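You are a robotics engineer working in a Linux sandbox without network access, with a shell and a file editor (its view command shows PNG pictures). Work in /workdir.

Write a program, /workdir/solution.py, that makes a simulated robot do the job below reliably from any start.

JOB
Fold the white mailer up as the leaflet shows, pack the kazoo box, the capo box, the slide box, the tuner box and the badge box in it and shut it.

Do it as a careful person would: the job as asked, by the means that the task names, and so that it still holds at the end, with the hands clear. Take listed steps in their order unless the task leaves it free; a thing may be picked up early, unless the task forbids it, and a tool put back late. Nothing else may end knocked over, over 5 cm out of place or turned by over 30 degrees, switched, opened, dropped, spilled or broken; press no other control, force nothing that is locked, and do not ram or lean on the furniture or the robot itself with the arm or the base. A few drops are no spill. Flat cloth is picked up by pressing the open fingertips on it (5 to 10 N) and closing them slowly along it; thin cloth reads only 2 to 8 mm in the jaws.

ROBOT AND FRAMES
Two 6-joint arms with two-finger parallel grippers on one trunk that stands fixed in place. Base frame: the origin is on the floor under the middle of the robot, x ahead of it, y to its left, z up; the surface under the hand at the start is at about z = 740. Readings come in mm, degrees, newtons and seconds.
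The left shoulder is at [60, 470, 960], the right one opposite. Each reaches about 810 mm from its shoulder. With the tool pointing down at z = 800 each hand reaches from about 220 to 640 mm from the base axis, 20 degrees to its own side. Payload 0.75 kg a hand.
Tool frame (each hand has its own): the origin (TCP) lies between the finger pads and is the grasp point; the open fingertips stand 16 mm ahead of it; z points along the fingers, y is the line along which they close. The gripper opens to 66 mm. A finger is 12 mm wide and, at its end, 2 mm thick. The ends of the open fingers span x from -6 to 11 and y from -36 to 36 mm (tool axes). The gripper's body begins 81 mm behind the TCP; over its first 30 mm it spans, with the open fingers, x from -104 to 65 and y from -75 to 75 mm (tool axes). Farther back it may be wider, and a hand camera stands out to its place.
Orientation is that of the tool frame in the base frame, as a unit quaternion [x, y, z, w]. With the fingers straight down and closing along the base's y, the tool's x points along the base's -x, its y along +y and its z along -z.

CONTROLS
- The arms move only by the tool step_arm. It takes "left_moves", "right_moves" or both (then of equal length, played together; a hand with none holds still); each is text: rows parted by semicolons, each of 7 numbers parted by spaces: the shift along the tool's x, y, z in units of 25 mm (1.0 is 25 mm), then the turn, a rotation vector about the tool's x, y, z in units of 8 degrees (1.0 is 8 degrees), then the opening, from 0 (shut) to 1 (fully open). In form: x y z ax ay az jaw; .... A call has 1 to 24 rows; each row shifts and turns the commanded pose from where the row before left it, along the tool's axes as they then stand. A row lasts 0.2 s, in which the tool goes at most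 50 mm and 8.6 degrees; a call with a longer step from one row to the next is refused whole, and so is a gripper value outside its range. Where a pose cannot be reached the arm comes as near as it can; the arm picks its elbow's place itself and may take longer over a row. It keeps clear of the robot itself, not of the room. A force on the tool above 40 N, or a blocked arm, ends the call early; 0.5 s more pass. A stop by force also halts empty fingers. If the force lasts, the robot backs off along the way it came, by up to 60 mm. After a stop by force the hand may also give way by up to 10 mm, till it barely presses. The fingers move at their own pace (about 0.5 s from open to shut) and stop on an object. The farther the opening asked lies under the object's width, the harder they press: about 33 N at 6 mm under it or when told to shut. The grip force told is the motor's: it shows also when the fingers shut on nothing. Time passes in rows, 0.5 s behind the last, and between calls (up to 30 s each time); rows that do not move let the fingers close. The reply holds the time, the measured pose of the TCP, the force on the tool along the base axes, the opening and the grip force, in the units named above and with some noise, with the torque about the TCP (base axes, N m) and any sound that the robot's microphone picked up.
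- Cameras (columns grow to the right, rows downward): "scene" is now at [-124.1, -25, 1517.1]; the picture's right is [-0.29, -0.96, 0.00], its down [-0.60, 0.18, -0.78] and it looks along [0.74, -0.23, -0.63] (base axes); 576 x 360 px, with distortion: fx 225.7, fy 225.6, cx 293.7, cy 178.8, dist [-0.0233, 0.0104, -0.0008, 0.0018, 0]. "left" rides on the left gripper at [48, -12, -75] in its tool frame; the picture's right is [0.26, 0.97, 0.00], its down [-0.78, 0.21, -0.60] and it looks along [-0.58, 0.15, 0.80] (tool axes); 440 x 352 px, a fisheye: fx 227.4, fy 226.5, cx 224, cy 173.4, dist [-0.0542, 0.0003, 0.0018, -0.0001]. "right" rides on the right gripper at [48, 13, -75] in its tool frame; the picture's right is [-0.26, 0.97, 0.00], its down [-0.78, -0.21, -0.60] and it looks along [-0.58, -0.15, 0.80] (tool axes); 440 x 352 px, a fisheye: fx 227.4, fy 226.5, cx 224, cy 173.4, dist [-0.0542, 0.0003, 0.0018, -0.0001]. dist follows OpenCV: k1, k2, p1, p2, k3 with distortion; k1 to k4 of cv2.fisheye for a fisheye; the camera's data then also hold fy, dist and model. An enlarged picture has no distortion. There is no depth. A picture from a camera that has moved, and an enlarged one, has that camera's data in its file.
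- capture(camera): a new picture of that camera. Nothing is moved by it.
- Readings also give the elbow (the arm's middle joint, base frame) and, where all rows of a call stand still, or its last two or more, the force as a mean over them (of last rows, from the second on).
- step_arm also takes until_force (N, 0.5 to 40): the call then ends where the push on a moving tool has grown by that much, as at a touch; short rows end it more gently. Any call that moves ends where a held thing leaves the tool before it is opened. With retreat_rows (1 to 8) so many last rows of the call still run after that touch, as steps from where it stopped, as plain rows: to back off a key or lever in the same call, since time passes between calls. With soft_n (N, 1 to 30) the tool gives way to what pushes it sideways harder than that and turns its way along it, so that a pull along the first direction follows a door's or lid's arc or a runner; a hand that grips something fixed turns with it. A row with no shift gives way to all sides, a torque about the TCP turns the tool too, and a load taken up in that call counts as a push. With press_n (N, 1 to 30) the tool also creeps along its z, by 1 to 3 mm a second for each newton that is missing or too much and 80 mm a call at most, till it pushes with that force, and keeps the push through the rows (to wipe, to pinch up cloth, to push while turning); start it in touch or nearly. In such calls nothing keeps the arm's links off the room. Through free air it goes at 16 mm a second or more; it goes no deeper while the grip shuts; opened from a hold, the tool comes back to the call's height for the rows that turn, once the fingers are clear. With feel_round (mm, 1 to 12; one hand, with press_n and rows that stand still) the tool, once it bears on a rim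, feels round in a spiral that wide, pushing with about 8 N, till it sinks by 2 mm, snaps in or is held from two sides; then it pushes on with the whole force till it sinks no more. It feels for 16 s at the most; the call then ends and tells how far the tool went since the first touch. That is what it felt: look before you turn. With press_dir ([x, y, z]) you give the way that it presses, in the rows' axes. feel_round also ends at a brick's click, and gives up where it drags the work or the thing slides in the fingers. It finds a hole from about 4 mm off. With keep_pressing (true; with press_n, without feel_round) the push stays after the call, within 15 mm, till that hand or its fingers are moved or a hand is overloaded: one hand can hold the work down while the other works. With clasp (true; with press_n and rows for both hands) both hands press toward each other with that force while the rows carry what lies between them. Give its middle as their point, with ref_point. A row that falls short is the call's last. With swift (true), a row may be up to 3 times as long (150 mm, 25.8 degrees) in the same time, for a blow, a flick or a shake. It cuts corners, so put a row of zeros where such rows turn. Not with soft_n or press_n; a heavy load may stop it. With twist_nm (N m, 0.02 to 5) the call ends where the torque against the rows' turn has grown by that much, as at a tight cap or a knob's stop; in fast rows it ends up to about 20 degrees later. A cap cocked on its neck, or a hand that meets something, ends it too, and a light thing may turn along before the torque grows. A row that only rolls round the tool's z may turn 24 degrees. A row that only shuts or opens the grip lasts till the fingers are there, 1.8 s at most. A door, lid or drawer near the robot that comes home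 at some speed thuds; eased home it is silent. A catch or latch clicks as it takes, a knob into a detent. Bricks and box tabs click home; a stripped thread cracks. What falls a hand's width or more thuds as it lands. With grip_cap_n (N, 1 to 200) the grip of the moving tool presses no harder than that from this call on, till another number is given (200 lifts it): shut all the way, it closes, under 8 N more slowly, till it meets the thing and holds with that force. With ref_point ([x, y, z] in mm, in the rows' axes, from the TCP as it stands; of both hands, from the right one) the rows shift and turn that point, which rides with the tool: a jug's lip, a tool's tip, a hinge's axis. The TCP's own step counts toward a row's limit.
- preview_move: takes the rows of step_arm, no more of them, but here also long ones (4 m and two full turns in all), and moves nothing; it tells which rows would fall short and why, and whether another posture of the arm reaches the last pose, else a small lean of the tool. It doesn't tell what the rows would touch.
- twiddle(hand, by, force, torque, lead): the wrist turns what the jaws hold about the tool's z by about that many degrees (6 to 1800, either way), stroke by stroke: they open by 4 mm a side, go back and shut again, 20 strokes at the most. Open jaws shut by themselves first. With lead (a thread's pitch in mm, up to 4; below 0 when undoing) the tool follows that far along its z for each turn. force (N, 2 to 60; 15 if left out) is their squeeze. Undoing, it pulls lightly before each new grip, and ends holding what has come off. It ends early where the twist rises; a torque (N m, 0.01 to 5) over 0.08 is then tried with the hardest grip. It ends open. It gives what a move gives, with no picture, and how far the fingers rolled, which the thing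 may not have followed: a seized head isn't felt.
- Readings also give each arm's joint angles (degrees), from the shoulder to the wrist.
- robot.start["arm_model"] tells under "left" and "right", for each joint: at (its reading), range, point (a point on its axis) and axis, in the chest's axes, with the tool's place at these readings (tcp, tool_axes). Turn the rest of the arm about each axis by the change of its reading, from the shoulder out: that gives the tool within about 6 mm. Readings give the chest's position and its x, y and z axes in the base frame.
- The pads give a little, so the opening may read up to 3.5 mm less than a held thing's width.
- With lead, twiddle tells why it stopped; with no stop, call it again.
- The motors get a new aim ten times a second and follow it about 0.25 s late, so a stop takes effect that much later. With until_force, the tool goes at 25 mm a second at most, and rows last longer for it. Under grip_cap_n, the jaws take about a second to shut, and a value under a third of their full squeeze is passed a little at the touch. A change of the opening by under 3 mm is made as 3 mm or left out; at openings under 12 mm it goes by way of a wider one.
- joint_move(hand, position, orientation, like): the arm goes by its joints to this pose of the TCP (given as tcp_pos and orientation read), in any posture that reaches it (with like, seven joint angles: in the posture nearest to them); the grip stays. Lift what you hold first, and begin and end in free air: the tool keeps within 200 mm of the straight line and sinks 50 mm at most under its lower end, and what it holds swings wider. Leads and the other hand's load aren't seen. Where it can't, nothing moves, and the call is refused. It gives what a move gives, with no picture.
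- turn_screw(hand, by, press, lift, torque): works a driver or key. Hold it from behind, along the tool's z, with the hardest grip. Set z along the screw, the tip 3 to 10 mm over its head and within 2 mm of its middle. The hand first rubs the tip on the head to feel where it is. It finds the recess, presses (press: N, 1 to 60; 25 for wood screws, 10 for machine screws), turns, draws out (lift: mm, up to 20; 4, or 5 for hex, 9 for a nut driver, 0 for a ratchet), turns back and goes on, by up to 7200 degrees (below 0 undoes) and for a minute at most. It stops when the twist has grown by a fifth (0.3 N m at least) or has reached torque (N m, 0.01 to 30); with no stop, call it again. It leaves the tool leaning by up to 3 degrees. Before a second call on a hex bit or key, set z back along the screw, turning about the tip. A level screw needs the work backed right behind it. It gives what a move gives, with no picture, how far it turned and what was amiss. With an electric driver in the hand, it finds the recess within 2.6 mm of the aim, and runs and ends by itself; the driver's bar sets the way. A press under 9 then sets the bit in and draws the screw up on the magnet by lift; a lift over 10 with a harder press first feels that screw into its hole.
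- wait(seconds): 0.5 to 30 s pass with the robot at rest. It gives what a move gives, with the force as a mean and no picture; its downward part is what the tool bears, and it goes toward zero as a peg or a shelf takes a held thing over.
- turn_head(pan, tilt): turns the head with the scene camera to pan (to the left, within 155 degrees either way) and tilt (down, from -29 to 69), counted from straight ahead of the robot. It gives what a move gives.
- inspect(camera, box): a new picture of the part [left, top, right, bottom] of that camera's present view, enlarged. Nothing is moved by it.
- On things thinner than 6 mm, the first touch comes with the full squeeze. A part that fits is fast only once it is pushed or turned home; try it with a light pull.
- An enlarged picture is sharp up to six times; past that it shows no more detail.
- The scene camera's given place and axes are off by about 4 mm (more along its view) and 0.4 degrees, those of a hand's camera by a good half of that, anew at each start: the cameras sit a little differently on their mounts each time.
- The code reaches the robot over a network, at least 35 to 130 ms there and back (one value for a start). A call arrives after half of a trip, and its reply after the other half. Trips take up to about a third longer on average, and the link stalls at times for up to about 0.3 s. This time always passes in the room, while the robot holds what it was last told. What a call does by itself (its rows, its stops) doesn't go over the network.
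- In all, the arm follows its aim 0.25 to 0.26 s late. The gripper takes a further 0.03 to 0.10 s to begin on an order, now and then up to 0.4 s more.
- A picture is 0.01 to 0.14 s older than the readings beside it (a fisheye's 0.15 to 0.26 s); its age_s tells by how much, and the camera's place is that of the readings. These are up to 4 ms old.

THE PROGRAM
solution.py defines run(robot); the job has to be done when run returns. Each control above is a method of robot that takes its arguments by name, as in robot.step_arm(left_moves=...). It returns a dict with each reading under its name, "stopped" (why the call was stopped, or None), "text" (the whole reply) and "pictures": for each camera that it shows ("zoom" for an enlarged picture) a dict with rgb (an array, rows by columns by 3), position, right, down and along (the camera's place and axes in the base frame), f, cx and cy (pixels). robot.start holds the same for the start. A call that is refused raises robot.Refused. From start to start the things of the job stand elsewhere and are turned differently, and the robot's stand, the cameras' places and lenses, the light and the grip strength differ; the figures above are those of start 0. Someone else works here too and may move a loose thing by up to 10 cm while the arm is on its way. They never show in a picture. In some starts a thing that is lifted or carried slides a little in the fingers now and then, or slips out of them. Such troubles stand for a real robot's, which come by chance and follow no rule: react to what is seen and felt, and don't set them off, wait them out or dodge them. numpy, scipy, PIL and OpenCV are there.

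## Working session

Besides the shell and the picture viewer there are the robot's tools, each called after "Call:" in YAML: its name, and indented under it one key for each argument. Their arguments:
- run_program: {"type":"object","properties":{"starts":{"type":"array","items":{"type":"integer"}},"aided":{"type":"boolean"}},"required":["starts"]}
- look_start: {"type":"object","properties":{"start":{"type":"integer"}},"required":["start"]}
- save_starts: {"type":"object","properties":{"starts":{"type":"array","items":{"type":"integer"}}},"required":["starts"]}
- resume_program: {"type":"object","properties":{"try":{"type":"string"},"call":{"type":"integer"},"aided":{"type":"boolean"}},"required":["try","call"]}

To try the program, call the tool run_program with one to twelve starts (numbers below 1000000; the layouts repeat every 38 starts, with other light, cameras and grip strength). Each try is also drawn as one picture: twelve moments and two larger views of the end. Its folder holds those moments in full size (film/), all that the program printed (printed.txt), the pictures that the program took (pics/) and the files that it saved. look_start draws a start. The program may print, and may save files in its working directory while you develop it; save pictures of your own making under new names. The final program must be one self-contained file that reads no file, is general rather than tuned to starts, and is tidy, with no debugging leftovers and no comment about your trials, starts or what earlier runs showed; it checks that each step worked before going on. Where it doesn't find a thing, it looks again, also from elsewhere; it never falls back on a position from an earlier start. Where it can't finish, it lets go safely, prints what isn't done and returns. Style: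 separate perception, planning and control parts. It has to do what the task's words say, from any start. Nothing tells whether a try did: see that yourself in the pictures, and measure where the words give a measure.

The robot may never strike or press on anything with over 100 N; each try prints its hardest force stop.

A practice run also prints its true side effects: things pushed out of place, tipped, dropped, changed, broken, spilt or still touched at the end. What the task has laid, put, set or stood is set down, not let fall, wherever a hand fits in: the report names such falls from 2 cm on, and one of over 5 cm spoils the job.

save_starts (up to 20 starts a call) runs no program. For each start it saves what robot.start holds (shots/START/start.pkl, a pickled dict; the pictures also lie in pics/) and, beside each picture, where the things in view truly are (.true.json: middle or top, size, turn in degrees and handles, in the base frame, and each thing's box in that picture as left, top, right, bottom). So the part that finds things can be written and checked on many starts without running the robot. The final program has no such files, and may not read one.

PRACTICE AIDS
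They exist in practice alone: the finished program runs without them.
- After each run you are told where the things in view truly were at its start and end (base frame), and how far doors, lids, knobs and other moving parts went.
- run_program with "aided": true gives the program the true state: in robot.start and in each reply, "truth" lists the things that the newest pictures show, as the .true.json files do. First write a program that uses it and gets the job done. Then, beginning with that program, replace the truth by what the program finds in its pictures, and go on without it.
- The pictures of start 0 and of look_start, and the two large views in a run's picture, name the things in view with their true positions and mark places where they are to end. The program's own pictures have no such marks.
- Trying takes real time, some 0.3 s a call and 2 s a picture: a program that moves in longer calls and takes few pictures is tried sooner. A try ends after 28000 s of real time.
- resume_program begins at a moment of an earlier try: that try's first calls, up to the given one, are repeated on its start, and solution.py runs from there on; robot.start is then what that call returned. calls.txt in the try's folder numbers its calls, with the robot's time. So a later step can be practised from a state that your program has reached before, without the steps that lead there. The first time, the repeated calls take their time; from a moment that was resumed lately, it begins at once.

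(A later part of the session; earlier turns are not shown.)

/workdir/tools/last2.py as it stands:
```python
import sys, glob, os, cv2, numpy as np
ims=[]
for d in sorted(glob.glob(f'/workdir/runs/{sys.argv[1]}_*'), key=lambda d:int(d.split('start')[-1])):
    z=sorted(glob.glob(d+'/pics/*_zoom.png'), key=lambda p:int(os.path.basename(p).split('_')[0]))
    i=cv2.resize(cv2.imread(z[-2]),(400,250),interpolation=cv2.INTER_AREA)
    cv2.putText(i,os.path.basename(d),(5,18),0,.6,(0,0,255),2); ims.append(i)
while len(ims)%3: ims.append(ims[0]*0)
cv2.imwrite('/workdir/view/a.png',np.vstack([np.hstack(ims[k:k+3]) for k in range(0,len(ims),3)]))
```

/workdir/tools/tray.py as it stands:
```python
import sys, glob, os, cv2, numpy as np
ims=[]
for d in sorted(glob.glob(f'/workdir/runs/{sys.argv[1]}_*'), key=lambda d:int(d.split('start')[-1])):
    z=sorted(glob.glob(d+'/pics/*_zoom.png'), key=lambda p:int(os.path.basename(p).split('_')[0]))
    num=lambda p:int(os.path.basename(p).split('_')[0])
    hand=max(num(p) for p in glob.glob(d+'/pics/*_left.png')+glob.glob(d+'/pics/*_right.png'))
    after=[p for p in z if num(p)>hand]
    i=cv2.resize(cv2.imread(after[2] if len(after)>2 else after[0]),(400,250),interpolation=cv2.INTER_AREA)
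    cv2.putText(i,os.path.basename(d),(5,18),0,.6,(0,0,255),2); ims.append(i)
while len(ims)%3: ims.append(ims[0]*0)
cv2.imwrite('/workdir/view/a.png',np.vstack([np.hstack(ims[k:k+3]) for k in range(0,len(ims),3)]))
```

Call:
run_program:
  starts: [148,149,150,151,152,153,154,155,156,157,179,185]

```text
start 148: the program ran to its end; ended at 1786 s after 1027 calls; force stops 2, the hardest at 40 N; side effects: none; picture: runs/144_start148/film.png
truly, at the start (base frame, mm): white mailer middle [464.0, -205.0, 741.0], turned -161.0 degrees; kazoo box middle [573.0, 97.0, 760.0], turned -167.0 degrees; white mailer inside top [465.0, -206.0, 743.0], turned -161.0 degrees; capo box middle [561.0, 169.0, 759.0], turned -174.0 degrees; slide box middle [548.0, 240.0, 761.0], turned -165.0 degrees; tuner box middle [578.0, 324.0, 760.0], turned -173.0 degrees; badge box middle [492.0, 309.0, 758.0], turned -166.0 degrees; white mailer right front ear middle [300.0, -136.0, 741.0], turned to -0.0 degrees (shut 90.0, open 0.0); white mailer inner wall middle [407.0, -37.0, 741.0], turned to -0.0 degrees (shut 90.0, open 0.0); white mailer wall top middle [416.0, -65.0, 741.0], turned to -0.0 degrees (shut 90.0, open 0.0); white mailer front wall middle [426.0, -93.0, 741.0], turned to -0.0 degrees (shut 90.0, open 0.0); white mailer right side middle [338.0, -248.0, 741.0], turned to 0.0 degrees (shut 90.0, open 0.0); order board middle [553.0, 213.0, 744.0], turned -170.0 degrees; white mailer left front ear middle [552.0, -51.0, 741.0], turned to -0.0 degrees (shut 90.0, open 0.0); white mailer right back ear middle [376.0, -359.0, 741.0], turned to 0.0 degrees (shut 90.0, open 0.0); white mailer left side middle [590.0, -162.0, 741.0], turned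 to 0.0 degrees (shut 90.0, open 0.0)
truly, at the end (base frame, mm): white mailer inside top [451.0, -115.0, 743.0], turned -170.0 degrees; badge box middle [448.0, -70.0, 752.0], turned -170.0 degrees
truly, parts that move: white mailer right front ear turns from 90 (shut) to 0 (open) degrees: -0 at the start, -15.1 to 129.1 on the way, 89.6 at the end; white mailer inner wall turns from 90 (shut) to 0 (open) degrees: -0 at the start, -0 to 109.6 on the way, 98.1 at the end; white mailer wall top turns from 90 (shut) to 0 (open) degrees: -0 at the start, -0 to 97.3 on the way, 81 at the end; white mailer front wall turns from 90 (shut) to 0 (open) degrees: -0 at the start, -0 to 90.7 on the way, 89.5 at the end; white mailer right side turns from 90 (shut) to 0 (open) degrees: 0 at the start, 0 to 140.7 on the way, 89.6 at the end; white mailer left front ear turns from 90 (shut) to 0 (open) degrees: -0 at the start, -14.1 to 118.9 on the way, 89.6 at the end; white mailer right back ear turns from 90 (shut) to 0 (open) degrees: 0 at the start, -15.3 to 126.7 on the way, 89.5 at the end; white mailer left side turns from 90 (shut) to 0 (open) degrees: 0 at the start, 0 to 142.8 on the way, 89.6 at the end
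Setback: the capo box is not held.
The mailer is folded, packed and shut.

start 149: the program ran to its end; ended at 1876 s after 1079 calls; force stops 0; side effects: none; picture: runs/144_start149/film.png
truly, at the start (base frame, mm): white mailer middle [469.0, -269.0, 741.0], turned 173.0 degrees; kazoo box middle [449.0, 287.0, 760.0], turned -1.0 degrees; white mailer inside top [469.0, -270.0, 743.0], turned 173.0 degrees; capo box middle [444.0, 214.0, 759.0], turned -8.0 degrees; slide box middle [439.0, 141.0, 761.0], turned 1.0 degrees; tuner box middle [390.0, 68.0, 760.0], turned -7.0 degrees; badge box middle [478.0, 61.0, 758.0], turned 0.0 degrees; order board middle [441.0, 169.0, 744.0], turned -4.0 degrees; white mailer right front ear middle [351.0, -137.0, 741.0], turned to -0.0 degrees (shut 90.0, open 0.0); white mailer right side middle [337.0, -253.0, 741.0], turned to 0.0 degrees (shut 90.0, open 0.0); white mailer front wall middle [483.0, -151.0, 741.0], turned to -0.0 degrees (shut 90.0, open 0.0); white mailer wall top middle [487.0, -122.0, 741.0], turned to -0.0 degrees (shut 90.0, open 0.0); white mailer inner wall middle [490.0, -92.0, 741.0], turned to -0.0 degrees (shut 90.0, open 0.0); white mailer right back ear middle [324.0, -370.0, 741.0], turned to 0.0 degrees (shut 90.0, open 0.0); white mailer back wall middle [456.0, -386.0, 741.0], turned to -0.0 degrees (shut 90.0, open 0.0); white mailer left front ear middle [615.0, -167.0, 741.0], turned to -0.0 degrees (shut 90.0, open 0.0)
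truly, at the end (base frame, mm): white mailer middle [469.0, -139.0, 741.0], turned -169.0 degrees; tuner box middle [403.0, -118.0, 754.0], turned -169.0 degrees; badge box middle [466.0, -100.0, 752.0], turned 101.0 degrees
truly, parts that move: white mailer right front ear turns from 90 (shut) to 0 (open) degrees: -0 at the start, -25.9 to 130.9 on the way, 89.6 at the end; white mailer right side turns from 90 (shut) to 0 (open) degrees: 0 at the start, 0 to 148.2 on the way, 89.5 at the end; white mailer front wall turns from 90 (shut) to 0 (open) degrees: -0 at the start, -0 to 90.6 on the way, 89.6 at the end; white mailer wall top turns from 90 (shut) to 0 (open) degrees: -0 at the start, -0.2 to 97.2 on the way, 80.1 at the end; white mailer inner wall turns from 90 (shut) to 0 (open) degrees: -0 at the start, -0.1 to 108.4 on the way, 99 at the end; white mailer right back ear turns from 90 (shut) to 0 (open) degrees: 0 at the start, -26.1 to 163.8 on the way, 89.5 at the end; white mailer back wall turns from 90 (shut) to 0 (open) degrees: -0 at the start, -0.8 to 90.5 on the way, 87.7 at the end; white mailer left front ear turns from 90 (shut) to 0 (open) degrees: -0 at the start, -20.8 to 125.2 on the way, 89.6 at the end
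Setback: the flap stands at -1 degrees only.
The mailer is folded, packed and shut.

start 150: the program ran to its end; ended at 1757 s after 1017 calls; force stops 0; side effects: none; picture: runs/144_start150/film.png
truly, at the start (base frame, mm): white mailer middle [374.0, -339.0, 741.0], turned -179.0 degrees; kazoo box middle [490.0, 62.0, 760.0], turned -112.0 degrees; white mailer inside top [374.0, -341.0, 743.0], turned -179.0 degrees; capo box middle [424.0, 94.0, 759.0], turned -119.0 degrees; slide box middle [358.0, 125.0, 761.0], turned -110.0 degrees; tuner box middle [307.0, 198.0, 760.0], turned -118.0 degrees; badge box middle [269.0, 118.0, 758.0], turned -111.0 degrees; white mailer wall top middle [372.0, -191.0, 741.0], turned to -0.0 degrees (shut 90.0, open 0.0); white mailer front wall middle [372.0, -221.0, 741.0], turned to -0.0 degrees (shut 90.0, open 0.0); white mailer inner wall middle [371.0, -162.0, 741.0], turned to -0.0 degrees (shut 90.0, open 0.0); white mailer right front ear middle [239.0, -224.0, 741.0], turned to -0.0 degrees (shut 90.0, open 0.0); white mailer left front ear middle [505.0, -219.0, 741.0], turned to -0.0 degrees (shut 90.0, open 0.0); white mailer right side middle [241.0, -342.0, 741.0], turned to 0.0 degrees (shut 90.0, open 0.0); white mailer left side middle [508.0, -337.0, 741.0], turned to 0.0 degrees (shut 90.0, open 0.0); order board middle [383.0, 113.0, 744.0], turned -115.0 degrees; white mailer back wall middle [377.0, -458.0, 741.0], turned to -0.0 degrees (shut 90.0, open 0.0)
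truly, at the end (base frame, mm): white mailer middle [470.0, -140.0, 741.0], turned -168.0 degrees; badge box middle [468.0, -97.0, 752.0], turned 12.0 degrees
truly, parts that move: white mailer wall top turns from 90 (shut) to 0 (open) degrees: -0 at the start, -0.1 to 97.6 on the way, 80.7 at the end; white mailer front wall turns from 90 (shut) to 0 (open) degrees: -0 at the start, -0 to 90.6 on the way, 89.5 at the end; white mailer inner wall turns from 90 (shut) to 0 (open) degrees: -0 at the start, -0 to 109.8 on the way, 98.5 at the end; white mailer right front ear turns from 90 (shut) to 0 (open) degrees: -0 at the start, -26.9 to 131.2 on the way, 89.6 at the end; white mailer left front ear turns from 90 (shut) to 0 (open) degrees: -0 at the start, -32.9 to 143.9 on the way, 89.6 at the end; white mailer right side turns from 90 (shut) to 0 (open) degrees: 0 at the start, 0 to 148.6 on the way, 89.5 at the end; white mailer left side turns from 90 (shut) to 0 (open) degrees: 0 at the start, 0 to 147.2 on the way, 89.5 at the end; white mailer back wall turns from 90 (shut) to 0 (open) degrees: -0 at the start, -0.7 to 90.5 on the way, 87.7 at the end
Setback: the near wing stands at -1 degrees only.
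The mailer is folded, packed and shut.

start 151: the program ran to its end; ended at 2164 s after 1197 calls; force stops 0; side effects: none; picture: runs/144_start151/film.png
truly, at the start (base frame, mm): white mailer middle [381.0, -214.0, 741.0], turned -171.0 degrees; kazoo box middle [301.0, 91.0, 760.0], turned 109.0 degrees; white mailer inside top [381.0, -216.0, 743.0], turned -171.0 degrees; capo box middle [372.0, 111.0, 759.0], turned 102.0 degrees; slide box middle [442.0, 131.0, 761.0], turned 111.0 degrees; tuner box middle [528.0, 111.0, 760.0], turned 103.0 degrees; badge box middle [503.0, 195.0, 758.0], turned 110.0 degrees; white mailer front wall middle [362.0, -97.0, 741.0], turned to -0.0 degrees (shut 90.0, open 0.0); white mailer wall top middle [357.0, -68.0, 741.0], turned to -0.0 degrees (shut 90.0, open 0.0); white mailer left side middle [512.0, -192.0, 741.0], turned to 0.0 degrees (shut 90.0, open 0.0); white mailer inner wall middle [352.0, -39.0, 741.0], turned to -0.0 degrees (shut 90.0, open 0.0); order board middle [415.0, 124.0, 744.0], turned 106.0 degrees; white mailer left front ear middle [493.0, -76.0, 741.0], turned to -0.0 degrees (shut 90.0, open 0.0); white mailer right side middle [250.0, -236.0, 741.0], turned to 0.0 degrees (shut 90.0, open 0.0); white mailer back wall middle [401.0, -331.0, 741.0], turned to -0.0 degrees (shut 90.0, open 0.0); white mailer right front ear middle [230.0, -120.0, 741.0], turned to -0.0 degrees (shut 90.0, open 0.0)
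truly, at the end (base frame, mm): badge box middle [460.0, -139.0, 752.0], turned -86.0 degrees; white mailer back wall middle [465.0, -272.0, 768.0], turned to 90.2 degrees (shut 90.0, open 0.0)
truly, parts that move: white mailer front wall turns from 90 (shut) to 0 (open) degrees: -0 at the start, -0 to 90.7 on the way, 89.5 at the end; white mailer wall top turns from 90 (shut) to 0 (open) degrees: -0 at the start, -0.1 to 97.2 on the way, 80.7 at the end; white mailer left side turns from 90 (shut) to 0 (open) degrees: 0 at the start, 0 to 144.9 on the way, 89.5 at the end; white mailer inner wall turns from 90 (shut) to 0 (open) degrees: -0 at the start, -0 to 108.4 on the way, 98.4 at the end; white mailer left front ear turns from 90 (shut) to 0 (open) degrees: -0 at the start, -18.3 to 123.2 on the way, 89.6 at the end; white mailer right side turns from 90 (shut) to 0 (open) degrees: 0 at the start, 0 to 148.6 on the way, 89.5 at the end; white mailer back wall turns from 90 (shut) to 0 (open) degrees: -0 at the start, -0.7 to 90.5 on the way, 90.2 at the end; white mailer right front ear turns from 90 (shut) to 0 (open) degrees: -0 at the start, -26.4 to 132.1 on the way, 89.6 at the end
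Setback: the front wall stands at 58 degrees only.
Setback: the front wall stands at 59 degrees only.
Setback: the kazoo box has been moved.
The mailer is folded, packed and shut.

start 152: the program ran to its end; ended at 2248 s after 1276 calls; force stops 1, the hardest at 40 N; side effects: none; picture: runs/144_start152/film.png
truly, at the start (base frame, mm): white mailer middle [492.0, -301.0, 741.0], turned -165.0 degrees; kazoo box middle [610.0, 35.0, 760.0], turned -129.0 degrees; white mailer inside top [492.0, -303.0, 743.0], turned -165.0 degrees; capo box middle [556.0, 84.0, 759.0], turned -136.0 degrees; slide box middle [501.0, 133.0, 761.0], turned -127.0 degrees; tuner box middle [473.0, 217.0, 760.0], turned -135.0 degrees; badge box middle [414.0, 151.0, 758.0], turned -128.0 degrees; white mailer right front ear middle [333.0, -222.0, 741.0], turned to -0.0 degrees (shut 90.0, open 0.0); order board middle [522.0, 114.0, 744.0], turned -132.0 degrees; white mailer front wall middle [461.0, -187.0, 741.0], turned to -0.0 degrees (shut 90.0, open 0.0); white mailer wall top middle [453.0, -158.0, 741.0], turned to -0.0 degrees (shut 90.0, open 0.0); white mailer inner wall middle [446.0, -130.0, 741.0], turned to -0.0 degrees (shut 90.0, open 0.0); white mailer right side middle [363.0, -335.0, 741.0], turned to 0.0 degrees (shut 90.0, open 0.0); white mailer left front ear middle [590.0, -153.0, 741.0], turned to -0.0 degrees (shut 90.0, open 0.0); white mailer right back ear middle [393.0, -449.0, 741.0], turned to 0.0 degrees (shut 90.0, open 0.0); white mailer left side middle [620.0, -267.0, 741.0], turned to 0.0 degrees (shut 90.0, open 0.0)
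truly, at the end (base frame, mm): white mailer middle [463.0, -169.0, 741.0], turned -176.0 degrees; badge box middle [463.0, -134.0, 752.0], turned 94.0 degrees; white mailer back wall middle [469.0, -260.0, 768.0], turned to 90.1 degrees (shut 90.0, open 0.0)
truly, parts that move: white mailer right front ear turns from 90 (shut) to 0 (open) degrees: -0 at the start, -17.8 to 125.3 on the way, 89.6 at the end; white mailer front wall turns from 90 (shut) to 0 (open) degrees: -0 at the start, -0 to 90.7 on the way, 89.5 at the end; white mailer wall top turns from 90 (shut) to 0 (open) degrees: -0 at the start, -0.1 to 97.4 on the way, 80.4 at the end; white mailer inner wall turns from 90 (shut) to 0 (open) degrees: -0 at the start, -0 to 109.5 on the way, 98.7 at the end; white mailer right side turns from 90 (shut) to 0 (open) degrees: 0 at the start, 0 to 142.9 on the way, 89.3 at the end; white mailer left front ear turns from 90 (shut) to 0 (open) degrees: -0 at the start, -14.9 to 119.3 on the way, 89.6 at the end; white mailer right back ear turns from 90 (shut) to 0 (open) degrees: 0 at the start, -18 to 124 on the way, 89.7 at the end; white mailer left side turns from 90 (shut) to 0 (open) degrees: 0 at the start, 0 to 143.6 on the way, 89.3 at the end
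Setback: the far wall stands at 82 degrees only.
Setback: the far wing stands at 1 degrees only.
Setback: the kazoo box did not slide.
Setback: the kazoo box did not slide.
The mailer is folded, packed and shut.

start 153: the program ran to its end; ended at 1960 s after 1116 calls; force stops 0; side effects: none; picture: runs/144_start153/film.png
truly, at the start (base frame, mm): white mailer middle [473.0, -246.0, 741.0], turned -178.0 degrees; kazoo box middle [419.0, 36.0, 760.0], turned -176.0 degrees; white mailer inside top [473.0, -248.0, 743.0], turned -178.0 degrees; capo box middle [418.0, 109.0, 759.0], turned 177.0 degrees; slide box middle [417.0, 182.0, 761.0], turned -174.0 degrees; tuner box middle [460.0, 260.0, 760.0], turned 178.0 degrees; badge box middle [372.0, 258.0, 758.0], turned -175.0 degrees; order board middle [417.0, 154.0, 744.0], turned -179.0 degrees; white mailer right front ear middle [336.0, -132.0, 741.0], turned to -0.0 degrees (shut 90.0, open 0.0); white mailer right side middle [340.0, -250.0, 741.0], turned to 0.0 degrees (shut 90.0, open 0.0); white mailer front wall middle [469.0, -128.0, 741.0], turned to -0.0 degrees (shut 90.0, open 0.0); white mailer wall top middle [468.0, -98.0, 741.0], turned to -0.0 degrees (shut 90.0, open 0.0); white mailer inner wall middle [467.0, -68.0, 741.0], turned to -0.0 degrees (shut 90.0, open 0.0); white mailer right back ear middle [344.0, -367.0, 741.0], turned to 0.0 degrees (shut 90.0, open 0.0); white mailer left front ear middle [602.0, -124.0, 741.0], turned to -0.0 degrees (shut 90.0, open 0.0); white mailer back wall middle [477.0, -364.0, 741.0], turned to -0.0 degrees (shut 90.0, open 0.0)
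truly, at the end (base frame, mm): badge box middle [468.0, -143.0, 752.0], turned 94.0 degrees; white mailer back wall middle [472.0, -273.0, 768.0], turned to 90.2 degrees (shut 90.0, open 0.0); white mailer right lid wing middle [365.0, -191.0, 771.0], turned to 94.0 degrees (shut 90.0, open 0.0); white mailer right side middle [358.0, -190.0, 768.0], turned to 89.4 degrees (shut 90.0, open 0.0)
truly, parts that move: white mailer right front ear turns from 90 (shut) to 0 (open) degrees: -0 at the start, -28.5 to 130.7 on the way, 89.6 at the end; white mailer right side turns from 90 (shut) to 0 (open) degrees: 0 at the start, 0 to 149.2 on the way, 89.4 at the end; white mailer front wall turns from 90 (shut) to 0 (open) degrees: -0 at the start, -0 to 90.7 on the way, 89.5 at the end; white mailer wall top turns from 90 (shut) to 0 (open) degrees: -0 at the start, -0.1 to 97.2 on the way, 81.1 at the end; white mailer inner wall turns from 90 (shut) to 0 (open) degrees: -0 at the start, -0.1 to 109.2 on the way, 98.1 at the end; white mailer right back ear turns from 90 (shut) to 0 (open) degrees: 0 at the start, -28.6 to 135 on the way, 89.8 at the end; white mailer left front ear turns from 90 (shut) to 0 (open) degrees: -0 at the start, -14.3 to 118.8 on the way, 89.6 at the end; white mailer back wall turns from 90 (shut) to 0 (open) degrees: -0 at the start, -0.7 to 90.5 on the way, 90.2 at the end
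The mailer is folded, packed and shut.

start 154: the program ran to its end; ended at 2119 s after 1188 calls; force stops 1, the hardest at 40 N; side effects: none; picture: runs/144_start154/film.png
truly, at the start (base frame, mm): white mailer middle [529.0, -347.0, 741.0], turned 168.0 degrees; kazoo box middle [489.0, 241.0, 760.0], turned 29.0 degrees; white mailer inside top [528.0, -349.0, 743.0], turned 168.0 degrees; capo box middle [521.0, 176.0, 759.0], turned 22.0 degrees; slide box middle [554.0, 110.0, 761.0], turned 31.0 degrees; tuner box middle [548.0, 22.0, 760.0], turned 23.0 degrees; badge box middle [627.0, 61.0, 758.0], turned 30.0 degrees; white mailer right front ear middle [423.0, -205.0, 741.0], turned to -0.0 degrees (shut 90.0, open 0.0); white mailer right side middle [398.0, -319.0, 741.0], turned to 0.0 degrees (shut 90.0, open 0.0); white mailer wall top middle [560.0, -203.0, 741.0], turned to -0.0 degrees (shut 90.0, open 0.0); white mailer front wall middle [553.0, -232.0, 741.0], turned to -0.0 degrees (shut 90.0, open 0.0); white mailer inner wall middle [566.0, -174.0, 741.0], turned to -0.0 degrees (shut 90.0, open 0.0); white mailer right back ear middle [374.0, -434.0, 741.0], turned to 0.0 degrees (shut 90.0, open 0.0)
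truly, at the end (base frame, mm): white mailer middle [449.0, -160.0, 741.0], turned 177.0 degrees; badge box middle [455.0, -118.0, 752.0], turned 87.0 degrees; white mailer back wall middle [444.0, -251.0, 768.0], turned to 90.2 degrees (shut 90.0, open 0.0)
truly, parts that move: white mailer right front ear turns from 90 (shut) to 0 (open) degrees: -0 at the start, -27.5 to 131.1 on the way, 89.6 at the end; white mailer right side turns from 90 (shut) to 0 (open) degrees: 0 at the start, 0 to 148.7 on the way, 89.4 at the end; white mailer wall top turns from 90 (shut) to 0 (open) degrees: -0 at the start, -0.1 to 96.8 on the way, 80.8 at the end; white mailer front wall turns from 90 (shut) to 0 (open) degrees: -0 at the start, -0 to 90.6 on the way, 89.5 at the end; white mailer inner wall turns from 90 (shut) to 0 (open) degrees: -0 at the start, -0 to 110 on the way, 98.3 at the end; white mailer right back ear turns from 90 (shut) to 0 (open) degrees: 0 at the start, -27.7 to 136.1 on the way, 89.8 at the end; white mailer right lid wing turns from 90 (shut) to 0 (open) degrees: 0 at the start, 0 to 167.6 on the way, 89.5 at the end; white mailer lid turns from 90 (shut) to 0 (open) degrees: 0 at the start, -1.4 to 91.5 on the way, 91.5 at the end
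Setback: the near wall stands at 1 degrees only.
Setback: the capo box has been moved.
Setback: the fingers did not get down beside the tuner box.
The mailer is folded, packed and shut.

start 155: the program ran to its end; ended at 1957 s after 1168 calls; force stops 2, the hardest at 45 N; side effects: none; picture: runs/144_start155/film.png
truly, at the start (base frame, mm): white mailer middle [397.0, -288.0, 741.0], turned -170.0 degrees; kazoo box middle [361.0, 11.0, 760.0], turned 158.0 degrees; white mailer inside top [397.0, -290.0, 743.0], turned -170.0 degrees; capo box middle [392.0, 76.0, 759.0], turned 151.0 degrees; slide box middle [423.0, 142.0, 761.0], turned 160.0 degrees; tuner box middle [496.0, 193.0, 760.0], turned 152.0 degrees; badge box middle [417.0, 231.0, 758.0], turned 159.0 degrees; white mailer front wall middle [376.0, -171.0, 741.0], turned to -0.0 degrees (shut 90.0, open 0.0); white mailer wall top middle [371.0, -142.0, 741.0], turned to -0.0 degrees (shut 90.0, open 0.0); white mailer inner wall middle [365.0, -113.0, 741.0], turned to -0.0 degrees (shut 90.0, open 0.0); white mailer right front ear middle [245.0, -196.0, 741.0], turned to -0.0 degrees (shut 90.0, open 0.0); white mailer left front ear middle [507.0, -149.0, 741.0], turned to -0.0 degrees (shut 90.0, open 0.0); white mailer right side middle [266.0, -311.0, 741.0], turned to 0.0 degrees (shut 90.0, open 0.0); white mailer left side middle [528.0, -265.0, 741.0], turned to 0.0 degrees (shut 90.0, open 0.0); order board middle [411.0, 117.0, 744.0], turned 155.0 degrees; white mailer back wall middle [417.0, -404.0, 741.0], turned to -0.0 degrees (shut 90.0, open 0.0)
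truly, at the end (base frame, mm): white mailer middle [400.0, -209.0, 741.0], turned 177.0 degrees; white mailer inside top [400.0, -211.0, 743.0], turned 177.0 degrees; badge box middle [408.0, -171.0, 752.0], turned -93.0 degrees; white mailer back wall middle [396.0, -301.0, 768.0], turned to 90.2 degrees (shut 90.0, open 0.0); white mailer lid middle [400.0, -214.0, 791.0], turned to 91.9 degrees (shut 90.0, open 0.0); white mailer right lid wing middle [301.0, -207.0, 771.0], turned to 97.7 degrees (shut 90.0, open 0.0); white mailer right side middle [294.0, -204.0, 768.0], turned to 89.5 degrees (shut 90.0, open 0.0)
truly, parts that move: white mailer front wall turns from 90 (shut) to 0 (open) degrees: -0 at the start, -0 to 90.7 on the way, 89.5 at the end; white mailer wall top turns from 90 (shut) to 0 (open) degrees: -0 at the start, -0.1 to 96.5 on the way, 82.4 at the end; white mailer inner wall turns from 90 (shut) to 0 (open) degrees: -0 at the start, -0.1 to 107.7 on the way, 96.8 at the end; white mailer right front ear turns from 90 (shut) to 0 (open) degrees: -0 at the start, -20.6 to 129.1 on the way, 89.6 at the end; white mailer left front ear turns from 90 (shut) to 0 (open) degrees: -0 at the start, -27.5 to 134.5 on the way, 89.6 at the end; white mailer right side turns from 90 (shut) to 0 (open) degrees: 0 at the start, 0 to 144.1 on the way, 89.5 at the end; white mailer left side turns from 90 (shut) to 0 (open) degrees: 0 at the start, 0 to 148 on the way, 89.5 at the end; white mailer back wall turns from 90 (shut) to 0 (open) degrees: -0 at the start, -1.1 to 90.5 on the way, 90.2 at the end
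Setback: the near wall stands at 1 degrees only.
Setback: the near wall stands at 1 degrees only.
Setback: the tuner box has been moved.
The mailer is folded, packed and shut.

start 156: the program ran to its end; ended at 1846 s after 1022 calls; force stops 0; side effects: none; picture: runs/144_start156/film.png
truly, at the start (base frame, mm): white mailer middle [469.0, -220.0, 741.0], turned -177.0 degrees; kazoo box middle [527.0, 74.0, 760.0], turned -136.0 degrees; white mailer inside top [470.0, -222.0, 743.0], turned -177.0 degrees; capo box middle [479.0, 129.0, 759.0], turned -143.0 degrees; slide box middle [431.0, 184.0, 761.0], turned -134.0 degrees; tuner box middle [413.0, 271.0, 760.0], turned -142.0 degrees; badge box middle [347.0, 213.0, 758.0], turned -135.0 degrees; order board middle [449.0, 163.0, 744.0], turned -139.0 degrees; white mailer right front ear middle [330.0, -111.0, 741.0], turned to -0.0 degrees (shut 90.0, open 0.0); white mailer right side middle [336.0, -228.0, 741.0], turned to 0.0 degrees (shut 90.0, open 0.0); white mailer front wall middle [463.0, -102.0, 741.0], turned to -0.0 degrees (shut 90.0, open 0.0); white mailer wall top middle [461.0, -72.0, 741.0], turned to -0.0 degrees (shut 90.0, open 0.0); white mailer inner wall middle [459.0, -43.0, 741.0], turned to -0.0 degrees (shut 90.0, open 0.0); white mailer right back ear middle [343.0, -345.0, 741.0], turned to 0.0 degrees (shut 90.0, open 0.0); white mailer left front ear middle [596.0, -96.0, 741.0], turned to -0.0 degrees (shut 90.0, open 0.0); white mailer back wall middle [476.0, -339.0, 741.0], turned to -0.0 degrees (shut 90.0, open 0.0)
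truly, at the end (base frame, mm): white mailer middle [459.0, -142.0, 741.0], turned 173.0 degrees; kazoo box middle [521.0, -154.0, 754.0], turned -98.0 degrees; badge box middle [467.0, -105.0, 752.0], turned 83.0 degrees; white mailer back wall middle [447.0, -234.0, 768.0], turned to 87.7 degrees (shut 90.0, open 0.0)
truly, parts that move: white mailer right front ear turns from 90 (shut) to 0 (open) degrees: -0 at the start, -38.3 to 142.8 on the way, 89.6 at the end; white mailer right side turns from 90 (shut) to 0 (open) degrees: 0 at the start, 0 to 150.1 on the way, 89.5 at the end; white mailer front wall turns from 90 (shut) to 0 (open) degrees: -0 at the start, -0 to 91.4 on the way, 89.5 at the end; white mailer wall top turns from 90 (shut) to 0 (open) degrees: -0 at the start, -0 to 97.4 on the way, 81.5 at the end; white mailer inner wall turns from 90 (shut) to 0 (open) degrees: -0 at the start, -0 to 109.3 on the way, 97.7 at the end; white mailer right back ear turns from 90 (shut) to 0 (open) degrees: 0 at the start, -38.2 to 135.4 on the way, 89.5 at the end; white mailer left front ear turns from 90 (shut) to 0 (open) degrees: -0 at the start, -40.8 to 150.2 on the way, 89.6 at the end; white mailer back wall turns from 90 (shut) to 0 (open) degrees: -0 at the start, -0.9 to 90.5 on the way, 87.7 at the end
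Setback: the flap stands at -1 degrees only.
The mailer is folded, packed and shut.

start 157: the program ran to its end; ended at 1842 s after 1040 calls; force stops 1, the hardest at 40 N; side effects: none; picture: runs/144_start157/film.png
truly, at the start (base frame, mm): white mailer middle [451.0, -189.0, 741.0], turned -174.0 degrees; kazoo box middle [492.0, 127.0, 760.0], turned -170.0 degrees; white mailer inside top [451.0, -191.0, 743.0], turned -174.0 degrees; capo box middle [484.0, 199.0, 759.0], turned -177.0 degrees; slide box middle [475.0, 272.0, 761.0], turned -168.0 degrees; tuner box middle [510.0, 353.0, 760.0], turned -176.0 degrees; badge box middle [423.0, 343.0, 758.0], turned -169.0 degrees; order board middle [479.0, 244.0, 744.0], turned -173.0 degrees; white mailer right front ear middle [307.0, -85.0, 741.0], turned to -0.0 degrees (shut 90.0, open 0.0); orange cloth middle [707.0, 294.0, 757.0], its own corners [[682.0, 392.0, 741.0], [716.0, 318.0, 741.0], [794.0, 206.0, 741.0], [621.0, 285.0, 741.0]], 29% lying open; white mailer right side middle [318.0, -202.0, 741.0], turned to 0.0 degrees (shut 90.0, open 0.0); white mailer wall top middle [436.0, -42.0, 741.0], turned to -0.0 degrees (shut 90.0, open 0.0); white mailer front wall middle [439.0, -71.0, 741.0], turned to -0.0 degrees (shut 90.0, open 0.0); white mailer inner wall middle [433.0, -12.0, 741.0], turned to -0.0 degrees (shut 90.0, open 0.0); white mailer right back ear middle [330.0, -319.0, 741.0], turned to 0.0 degrees (shut 90.0, open 0.0); white mailer left front ear middle [572.0, -59.0, 741.0], turned to -0.0 degrees (shut 90.0, open 0.0)
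truly, at the end (base frame, mm): badge box middle [481.0, -98.0, 752.0], turned -171.0 degrees
truly, parts that move: white mailer right front ear turns from 90 (shut) to 0 (open) degrees: -0 at the start, -24.3 to 131.7 on the way, 89.6 at the end; white mailer right side turns from 90 (shut) to 0 (open) degrees: 0 at the start, 0 to 147.6 on the way, 89.6 at the end; white mailer wall top turns from 90 (shut) to 0 (open) degrees: -0 at the start, -0.1 to 97.4 on the way, 80.8 at the end; white mailer front wall turns from 90 (shut) to 0 (open) degrees: -0 at the start, -0 to 90.8 on the way, 89.5 at the end; white mailer inner wall turns from 90 (shut) to 0 (open) degrees: -0 at the start, -0.1 to 110.7 on the way, 98.4 at the end; white mailer right back ear turns from 90 (shut) to 0 (open) degrees: 0 at the start, -24.5 to 126.3 on the way, 89.6 at the end; white mailer left front ear turns from 90 (shut) to 0 (open) degrees: -0 at the start, -21.3 to 129.3 on the way, 89.6 at the end; white mailer back wall turns from 90 (shut) to 0 (open) degrees: -0 at the start, -0.9 to 90.5 on the way, 87.9 at the end
Setback: the far wing stands at 0 degrees only.
Setback: the flap stands at -1 degrees only.
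The mailer is folded, packed and shut.

start 179: the program ran to its end; ended at 1752 s after 985 calls; force stops 1, the hardest at 43 N; side effects: none; picture: runs/144_start179/film.png
truly, at the start (base frame, mm): white mailer middle [320.0, -344.0, 741.0], turned -141.0 degrees; kazoo box middle [455.0, -13.0, 760.0], turned -104.0 degrees; white mailer inside top [322.0, -345.0, 743.0], turned -141.0 degrees; capo box middle [385.0, 8.0, 759.0], turned -111.0 degrees; slide box middle [315.0, 30.0, 761.0], turned -102.0 degrees; tuner box middle [255.0, 95.0, 760.0], turned -110.0 degrees; badge box middle [229.0, 11.0, 758.0], turned -103.0 degrees; order board middle [342.0, 22.0, 744.0], turned -107.0 degrees; white mailer left back ear middle [498.0, -352.0, 741.0], turned to 0.0 degrees (shut 90.0, open 0.0); white mailer back wall middle [395.0, -436.0, 741.0], turned to -0.0 degrees (shut 90.0, open 0.0); white mailer left side middle [424.0, -260.0, 741.0], turned to 0.0 degrees (shut 90.0, open 0.0); white mailer left lid wing middle [563.0, -450.0, 741.0], turned to 0.0 degrees (shut 90.0, open 0.0); white mailer left front ear middle [350.0, -169.0, 741.0], turned to -0.0 degrees (shut 90.0, open 0.0); white mailer lid middle [465.0, -524.0, 741.0], turned to 0.0 degrees (shut 90.0, open 0.0); white mailer front wall middle [246.0, -252.0, 741.0], turned to -0.0 degrees (shut 90.0, open 0.0); white mailer right back ear middle [290.0, -519.0, 741.0], turned to 0.0 degrees (shut 90.0, open 0.0)
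truly, at the end (base frame, mm): white mailer inside top [393.0, -215.0, 743.0], turned -179.0 degrees; tuner box middle [332.0, -182.0, 754.0], turned 2.0 degrees; badge box middle [398.0, -173.0, 752.0], turned 1.0 degrees; white mailer back wall middle [394.0, -305.0, 768.0], turned to 90.0 degrees (shut 90.0, open 0.0); white mailer right lid wing middle [290.0, -217.0, 770.0], turned to 89.5 degrees (shut 90.0, open 0.0); white mailer lid middle [393.0, -218.0, 791.0], turned to 92.2 degrees (shut 90.0, open 0.0); white mailer right side middle [286.0, -214.0, 768.0], turned to 89.6 degrees (shut 90.0, open 0.0)
truly, parts that move: white mailer left back ear turns from 90 (shut) to 0 (open) degrees: 0 at the start, -30.2 to 137.1 on the way, 89.6 at the end; white mailer back wall turns from 90 (shut) to 0 (open) degrees: -0 at the start, -0.6 to 90.5 on the way, 90 at the end; white mailer left side turns from 90 (shut) to 0 (open) degrees: 0 at the start, 0 to 148.8 on the way, 89.5 at the end; white mailer left lid wing turns from 90 (shut) to 0 (open) degrees: 0 at the start, 0 to 170.3 on the way, 97 at the end; white mailer left front ear turns from 90 (shut) to 0 (open) degrees: -0 at the start, -29.9 to 135.4 on the way, 89.6 at the end; white mailer lid turns from 90 (shut) to 0 (open) degrees: 0 at the start, -1.1 to 92.2 on the way, 92.2 at the end; white mailer front wall turns from 90 (shut) to 0 (open) degrees: -0 at the start, -0 to 90.7 on the way, 89.5 at the end; white mailer right back ear turns from 90 (shut) to 0 (open) degrees: 0 at the start, -27.8 to 131.6 on the way, 89.6 at the end
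The mailer is folded, packed and shut.

start 185: the program ran to its end; ended at 2127 s after 1264 calls; force stops 1, the hardest at 40 N; side effects: none; picture: runs/144_start185/film.png
truly, at the start (base frame, mm): white mailer middle [459.0, -188.0, 741.0], turned 167.0 degrees; kazoo box middle [374.0, 260.0, 760.0], turned 93.0 degrees; white mailer inside top [459.0, -189.0, 743.0], turned 167.0 degrees; capo box middle [447.0, 260.0, 759.0], turned 86.0 degrees; slide box middle [520.0, 260.0, 761.0], turned 95.0 degrees; tuner box middle [597.0, 215.0, 760.0], turned 87.0 degrees; badge box middle [597.0, 303.0, 758.0], turned 94.0 degrees; white mailer right front ear middle [357.0, -43.0, 741.0], turned to -0.0 degrees (shut 90.0, open 0.0); white mailer right side middle [330.0, -157.0, 741.0], turned to 0.0 degrees (shut 90.0, open 0.0); white mailer front wall middle [487.0, -73.0, 741.0], turned to -0.0 degrees (shut 90.0, open 0.0); white mailer wall top middle [494.0, -43.0, 741.0], turned to -0.0 degrees (shut 90.0, open 0.0); white mailer inner wall middle [500.0, -15.0, 741.0], turned to -0.0 degrees (shut 90.0, open 0.0); white mailer right back ear middle [303.0, -271.0, 741.0], turned to 0.0 degrees (shut 90.0, open 0.0); white mailer back wall middle [432.0, -303.0, 741.0], turned to -0.0 degrees (shut 90.0, open 0.0); white mailer left front ear middle [616.0, -104.0, 741.0], turned to -0.0 degrees (shut 90.0, open 0.0); order board middle [492.0, 260.0, 744.0], turned 90.0 degrees
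truly, at the end (base frame, mm): white mailer inside top [448.0, -147.0, 743.0], turned -170.0 degrees; badge box middle [443.0, -106.0, 752.0], turned 10.0 degrees
truly, parts that move: white mailer right front ear turns from 90 (shut) to 0 (open) degrees: -0 at the start, -24.1 to 125.6 on the way, 89.6 at the end; white mailer right side turns from 90 (shut) to 0 (open) degrees: 0 at the start, 0 to 145.5 on the way, 89.6 at the end; white mailer front wall turns from 90 (shut) to 0 (open) degrees: -0 at the start, -0 to 90.7 on the way, 89.5 at the end; white mailer wall top turns from 90 (shut) to 0 (open) degrees: -0 at the start, -0.1 to 97.5 on the way, 80.7 at the end; white mailer inner wall turns from 90 (shut) to 0 (open) degrees: -0 at the start, -0 to 110 on the way, 98.4 at the end; white mailer right back ear turns from 90 (shut) to 0 (open) degrees: 0 at the start, -24.4 to 166.7 on the way, 89.5 at the end; white mailer back wall turns from 90 (shut) to 0 (open) degrees: -0 at the start, -0.6 to 90.5 on the way, 87.8 at the end; white mailer left front ear turns from 90 (shut) to 0 (open) degrees: -0 at the start, -20.2 to 130.4 on the way, 89.6 at the end
Setback: the near wing stands at -1 degrees only.
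Setback: the far wing stands at 2 degrees only.
Setback: the flap stands at -2 degrees only.
Setback: the flap stands at -2 degrees only.
The mailer is folded, packed and shut.
```

```bash
cd /workdir; python3 tools/last2.py 144 && cp view/a.png view/end144.png; python3 tools/tray.py 144 && cp view/a.png view/tray144.png
```

```text
(no output)
```

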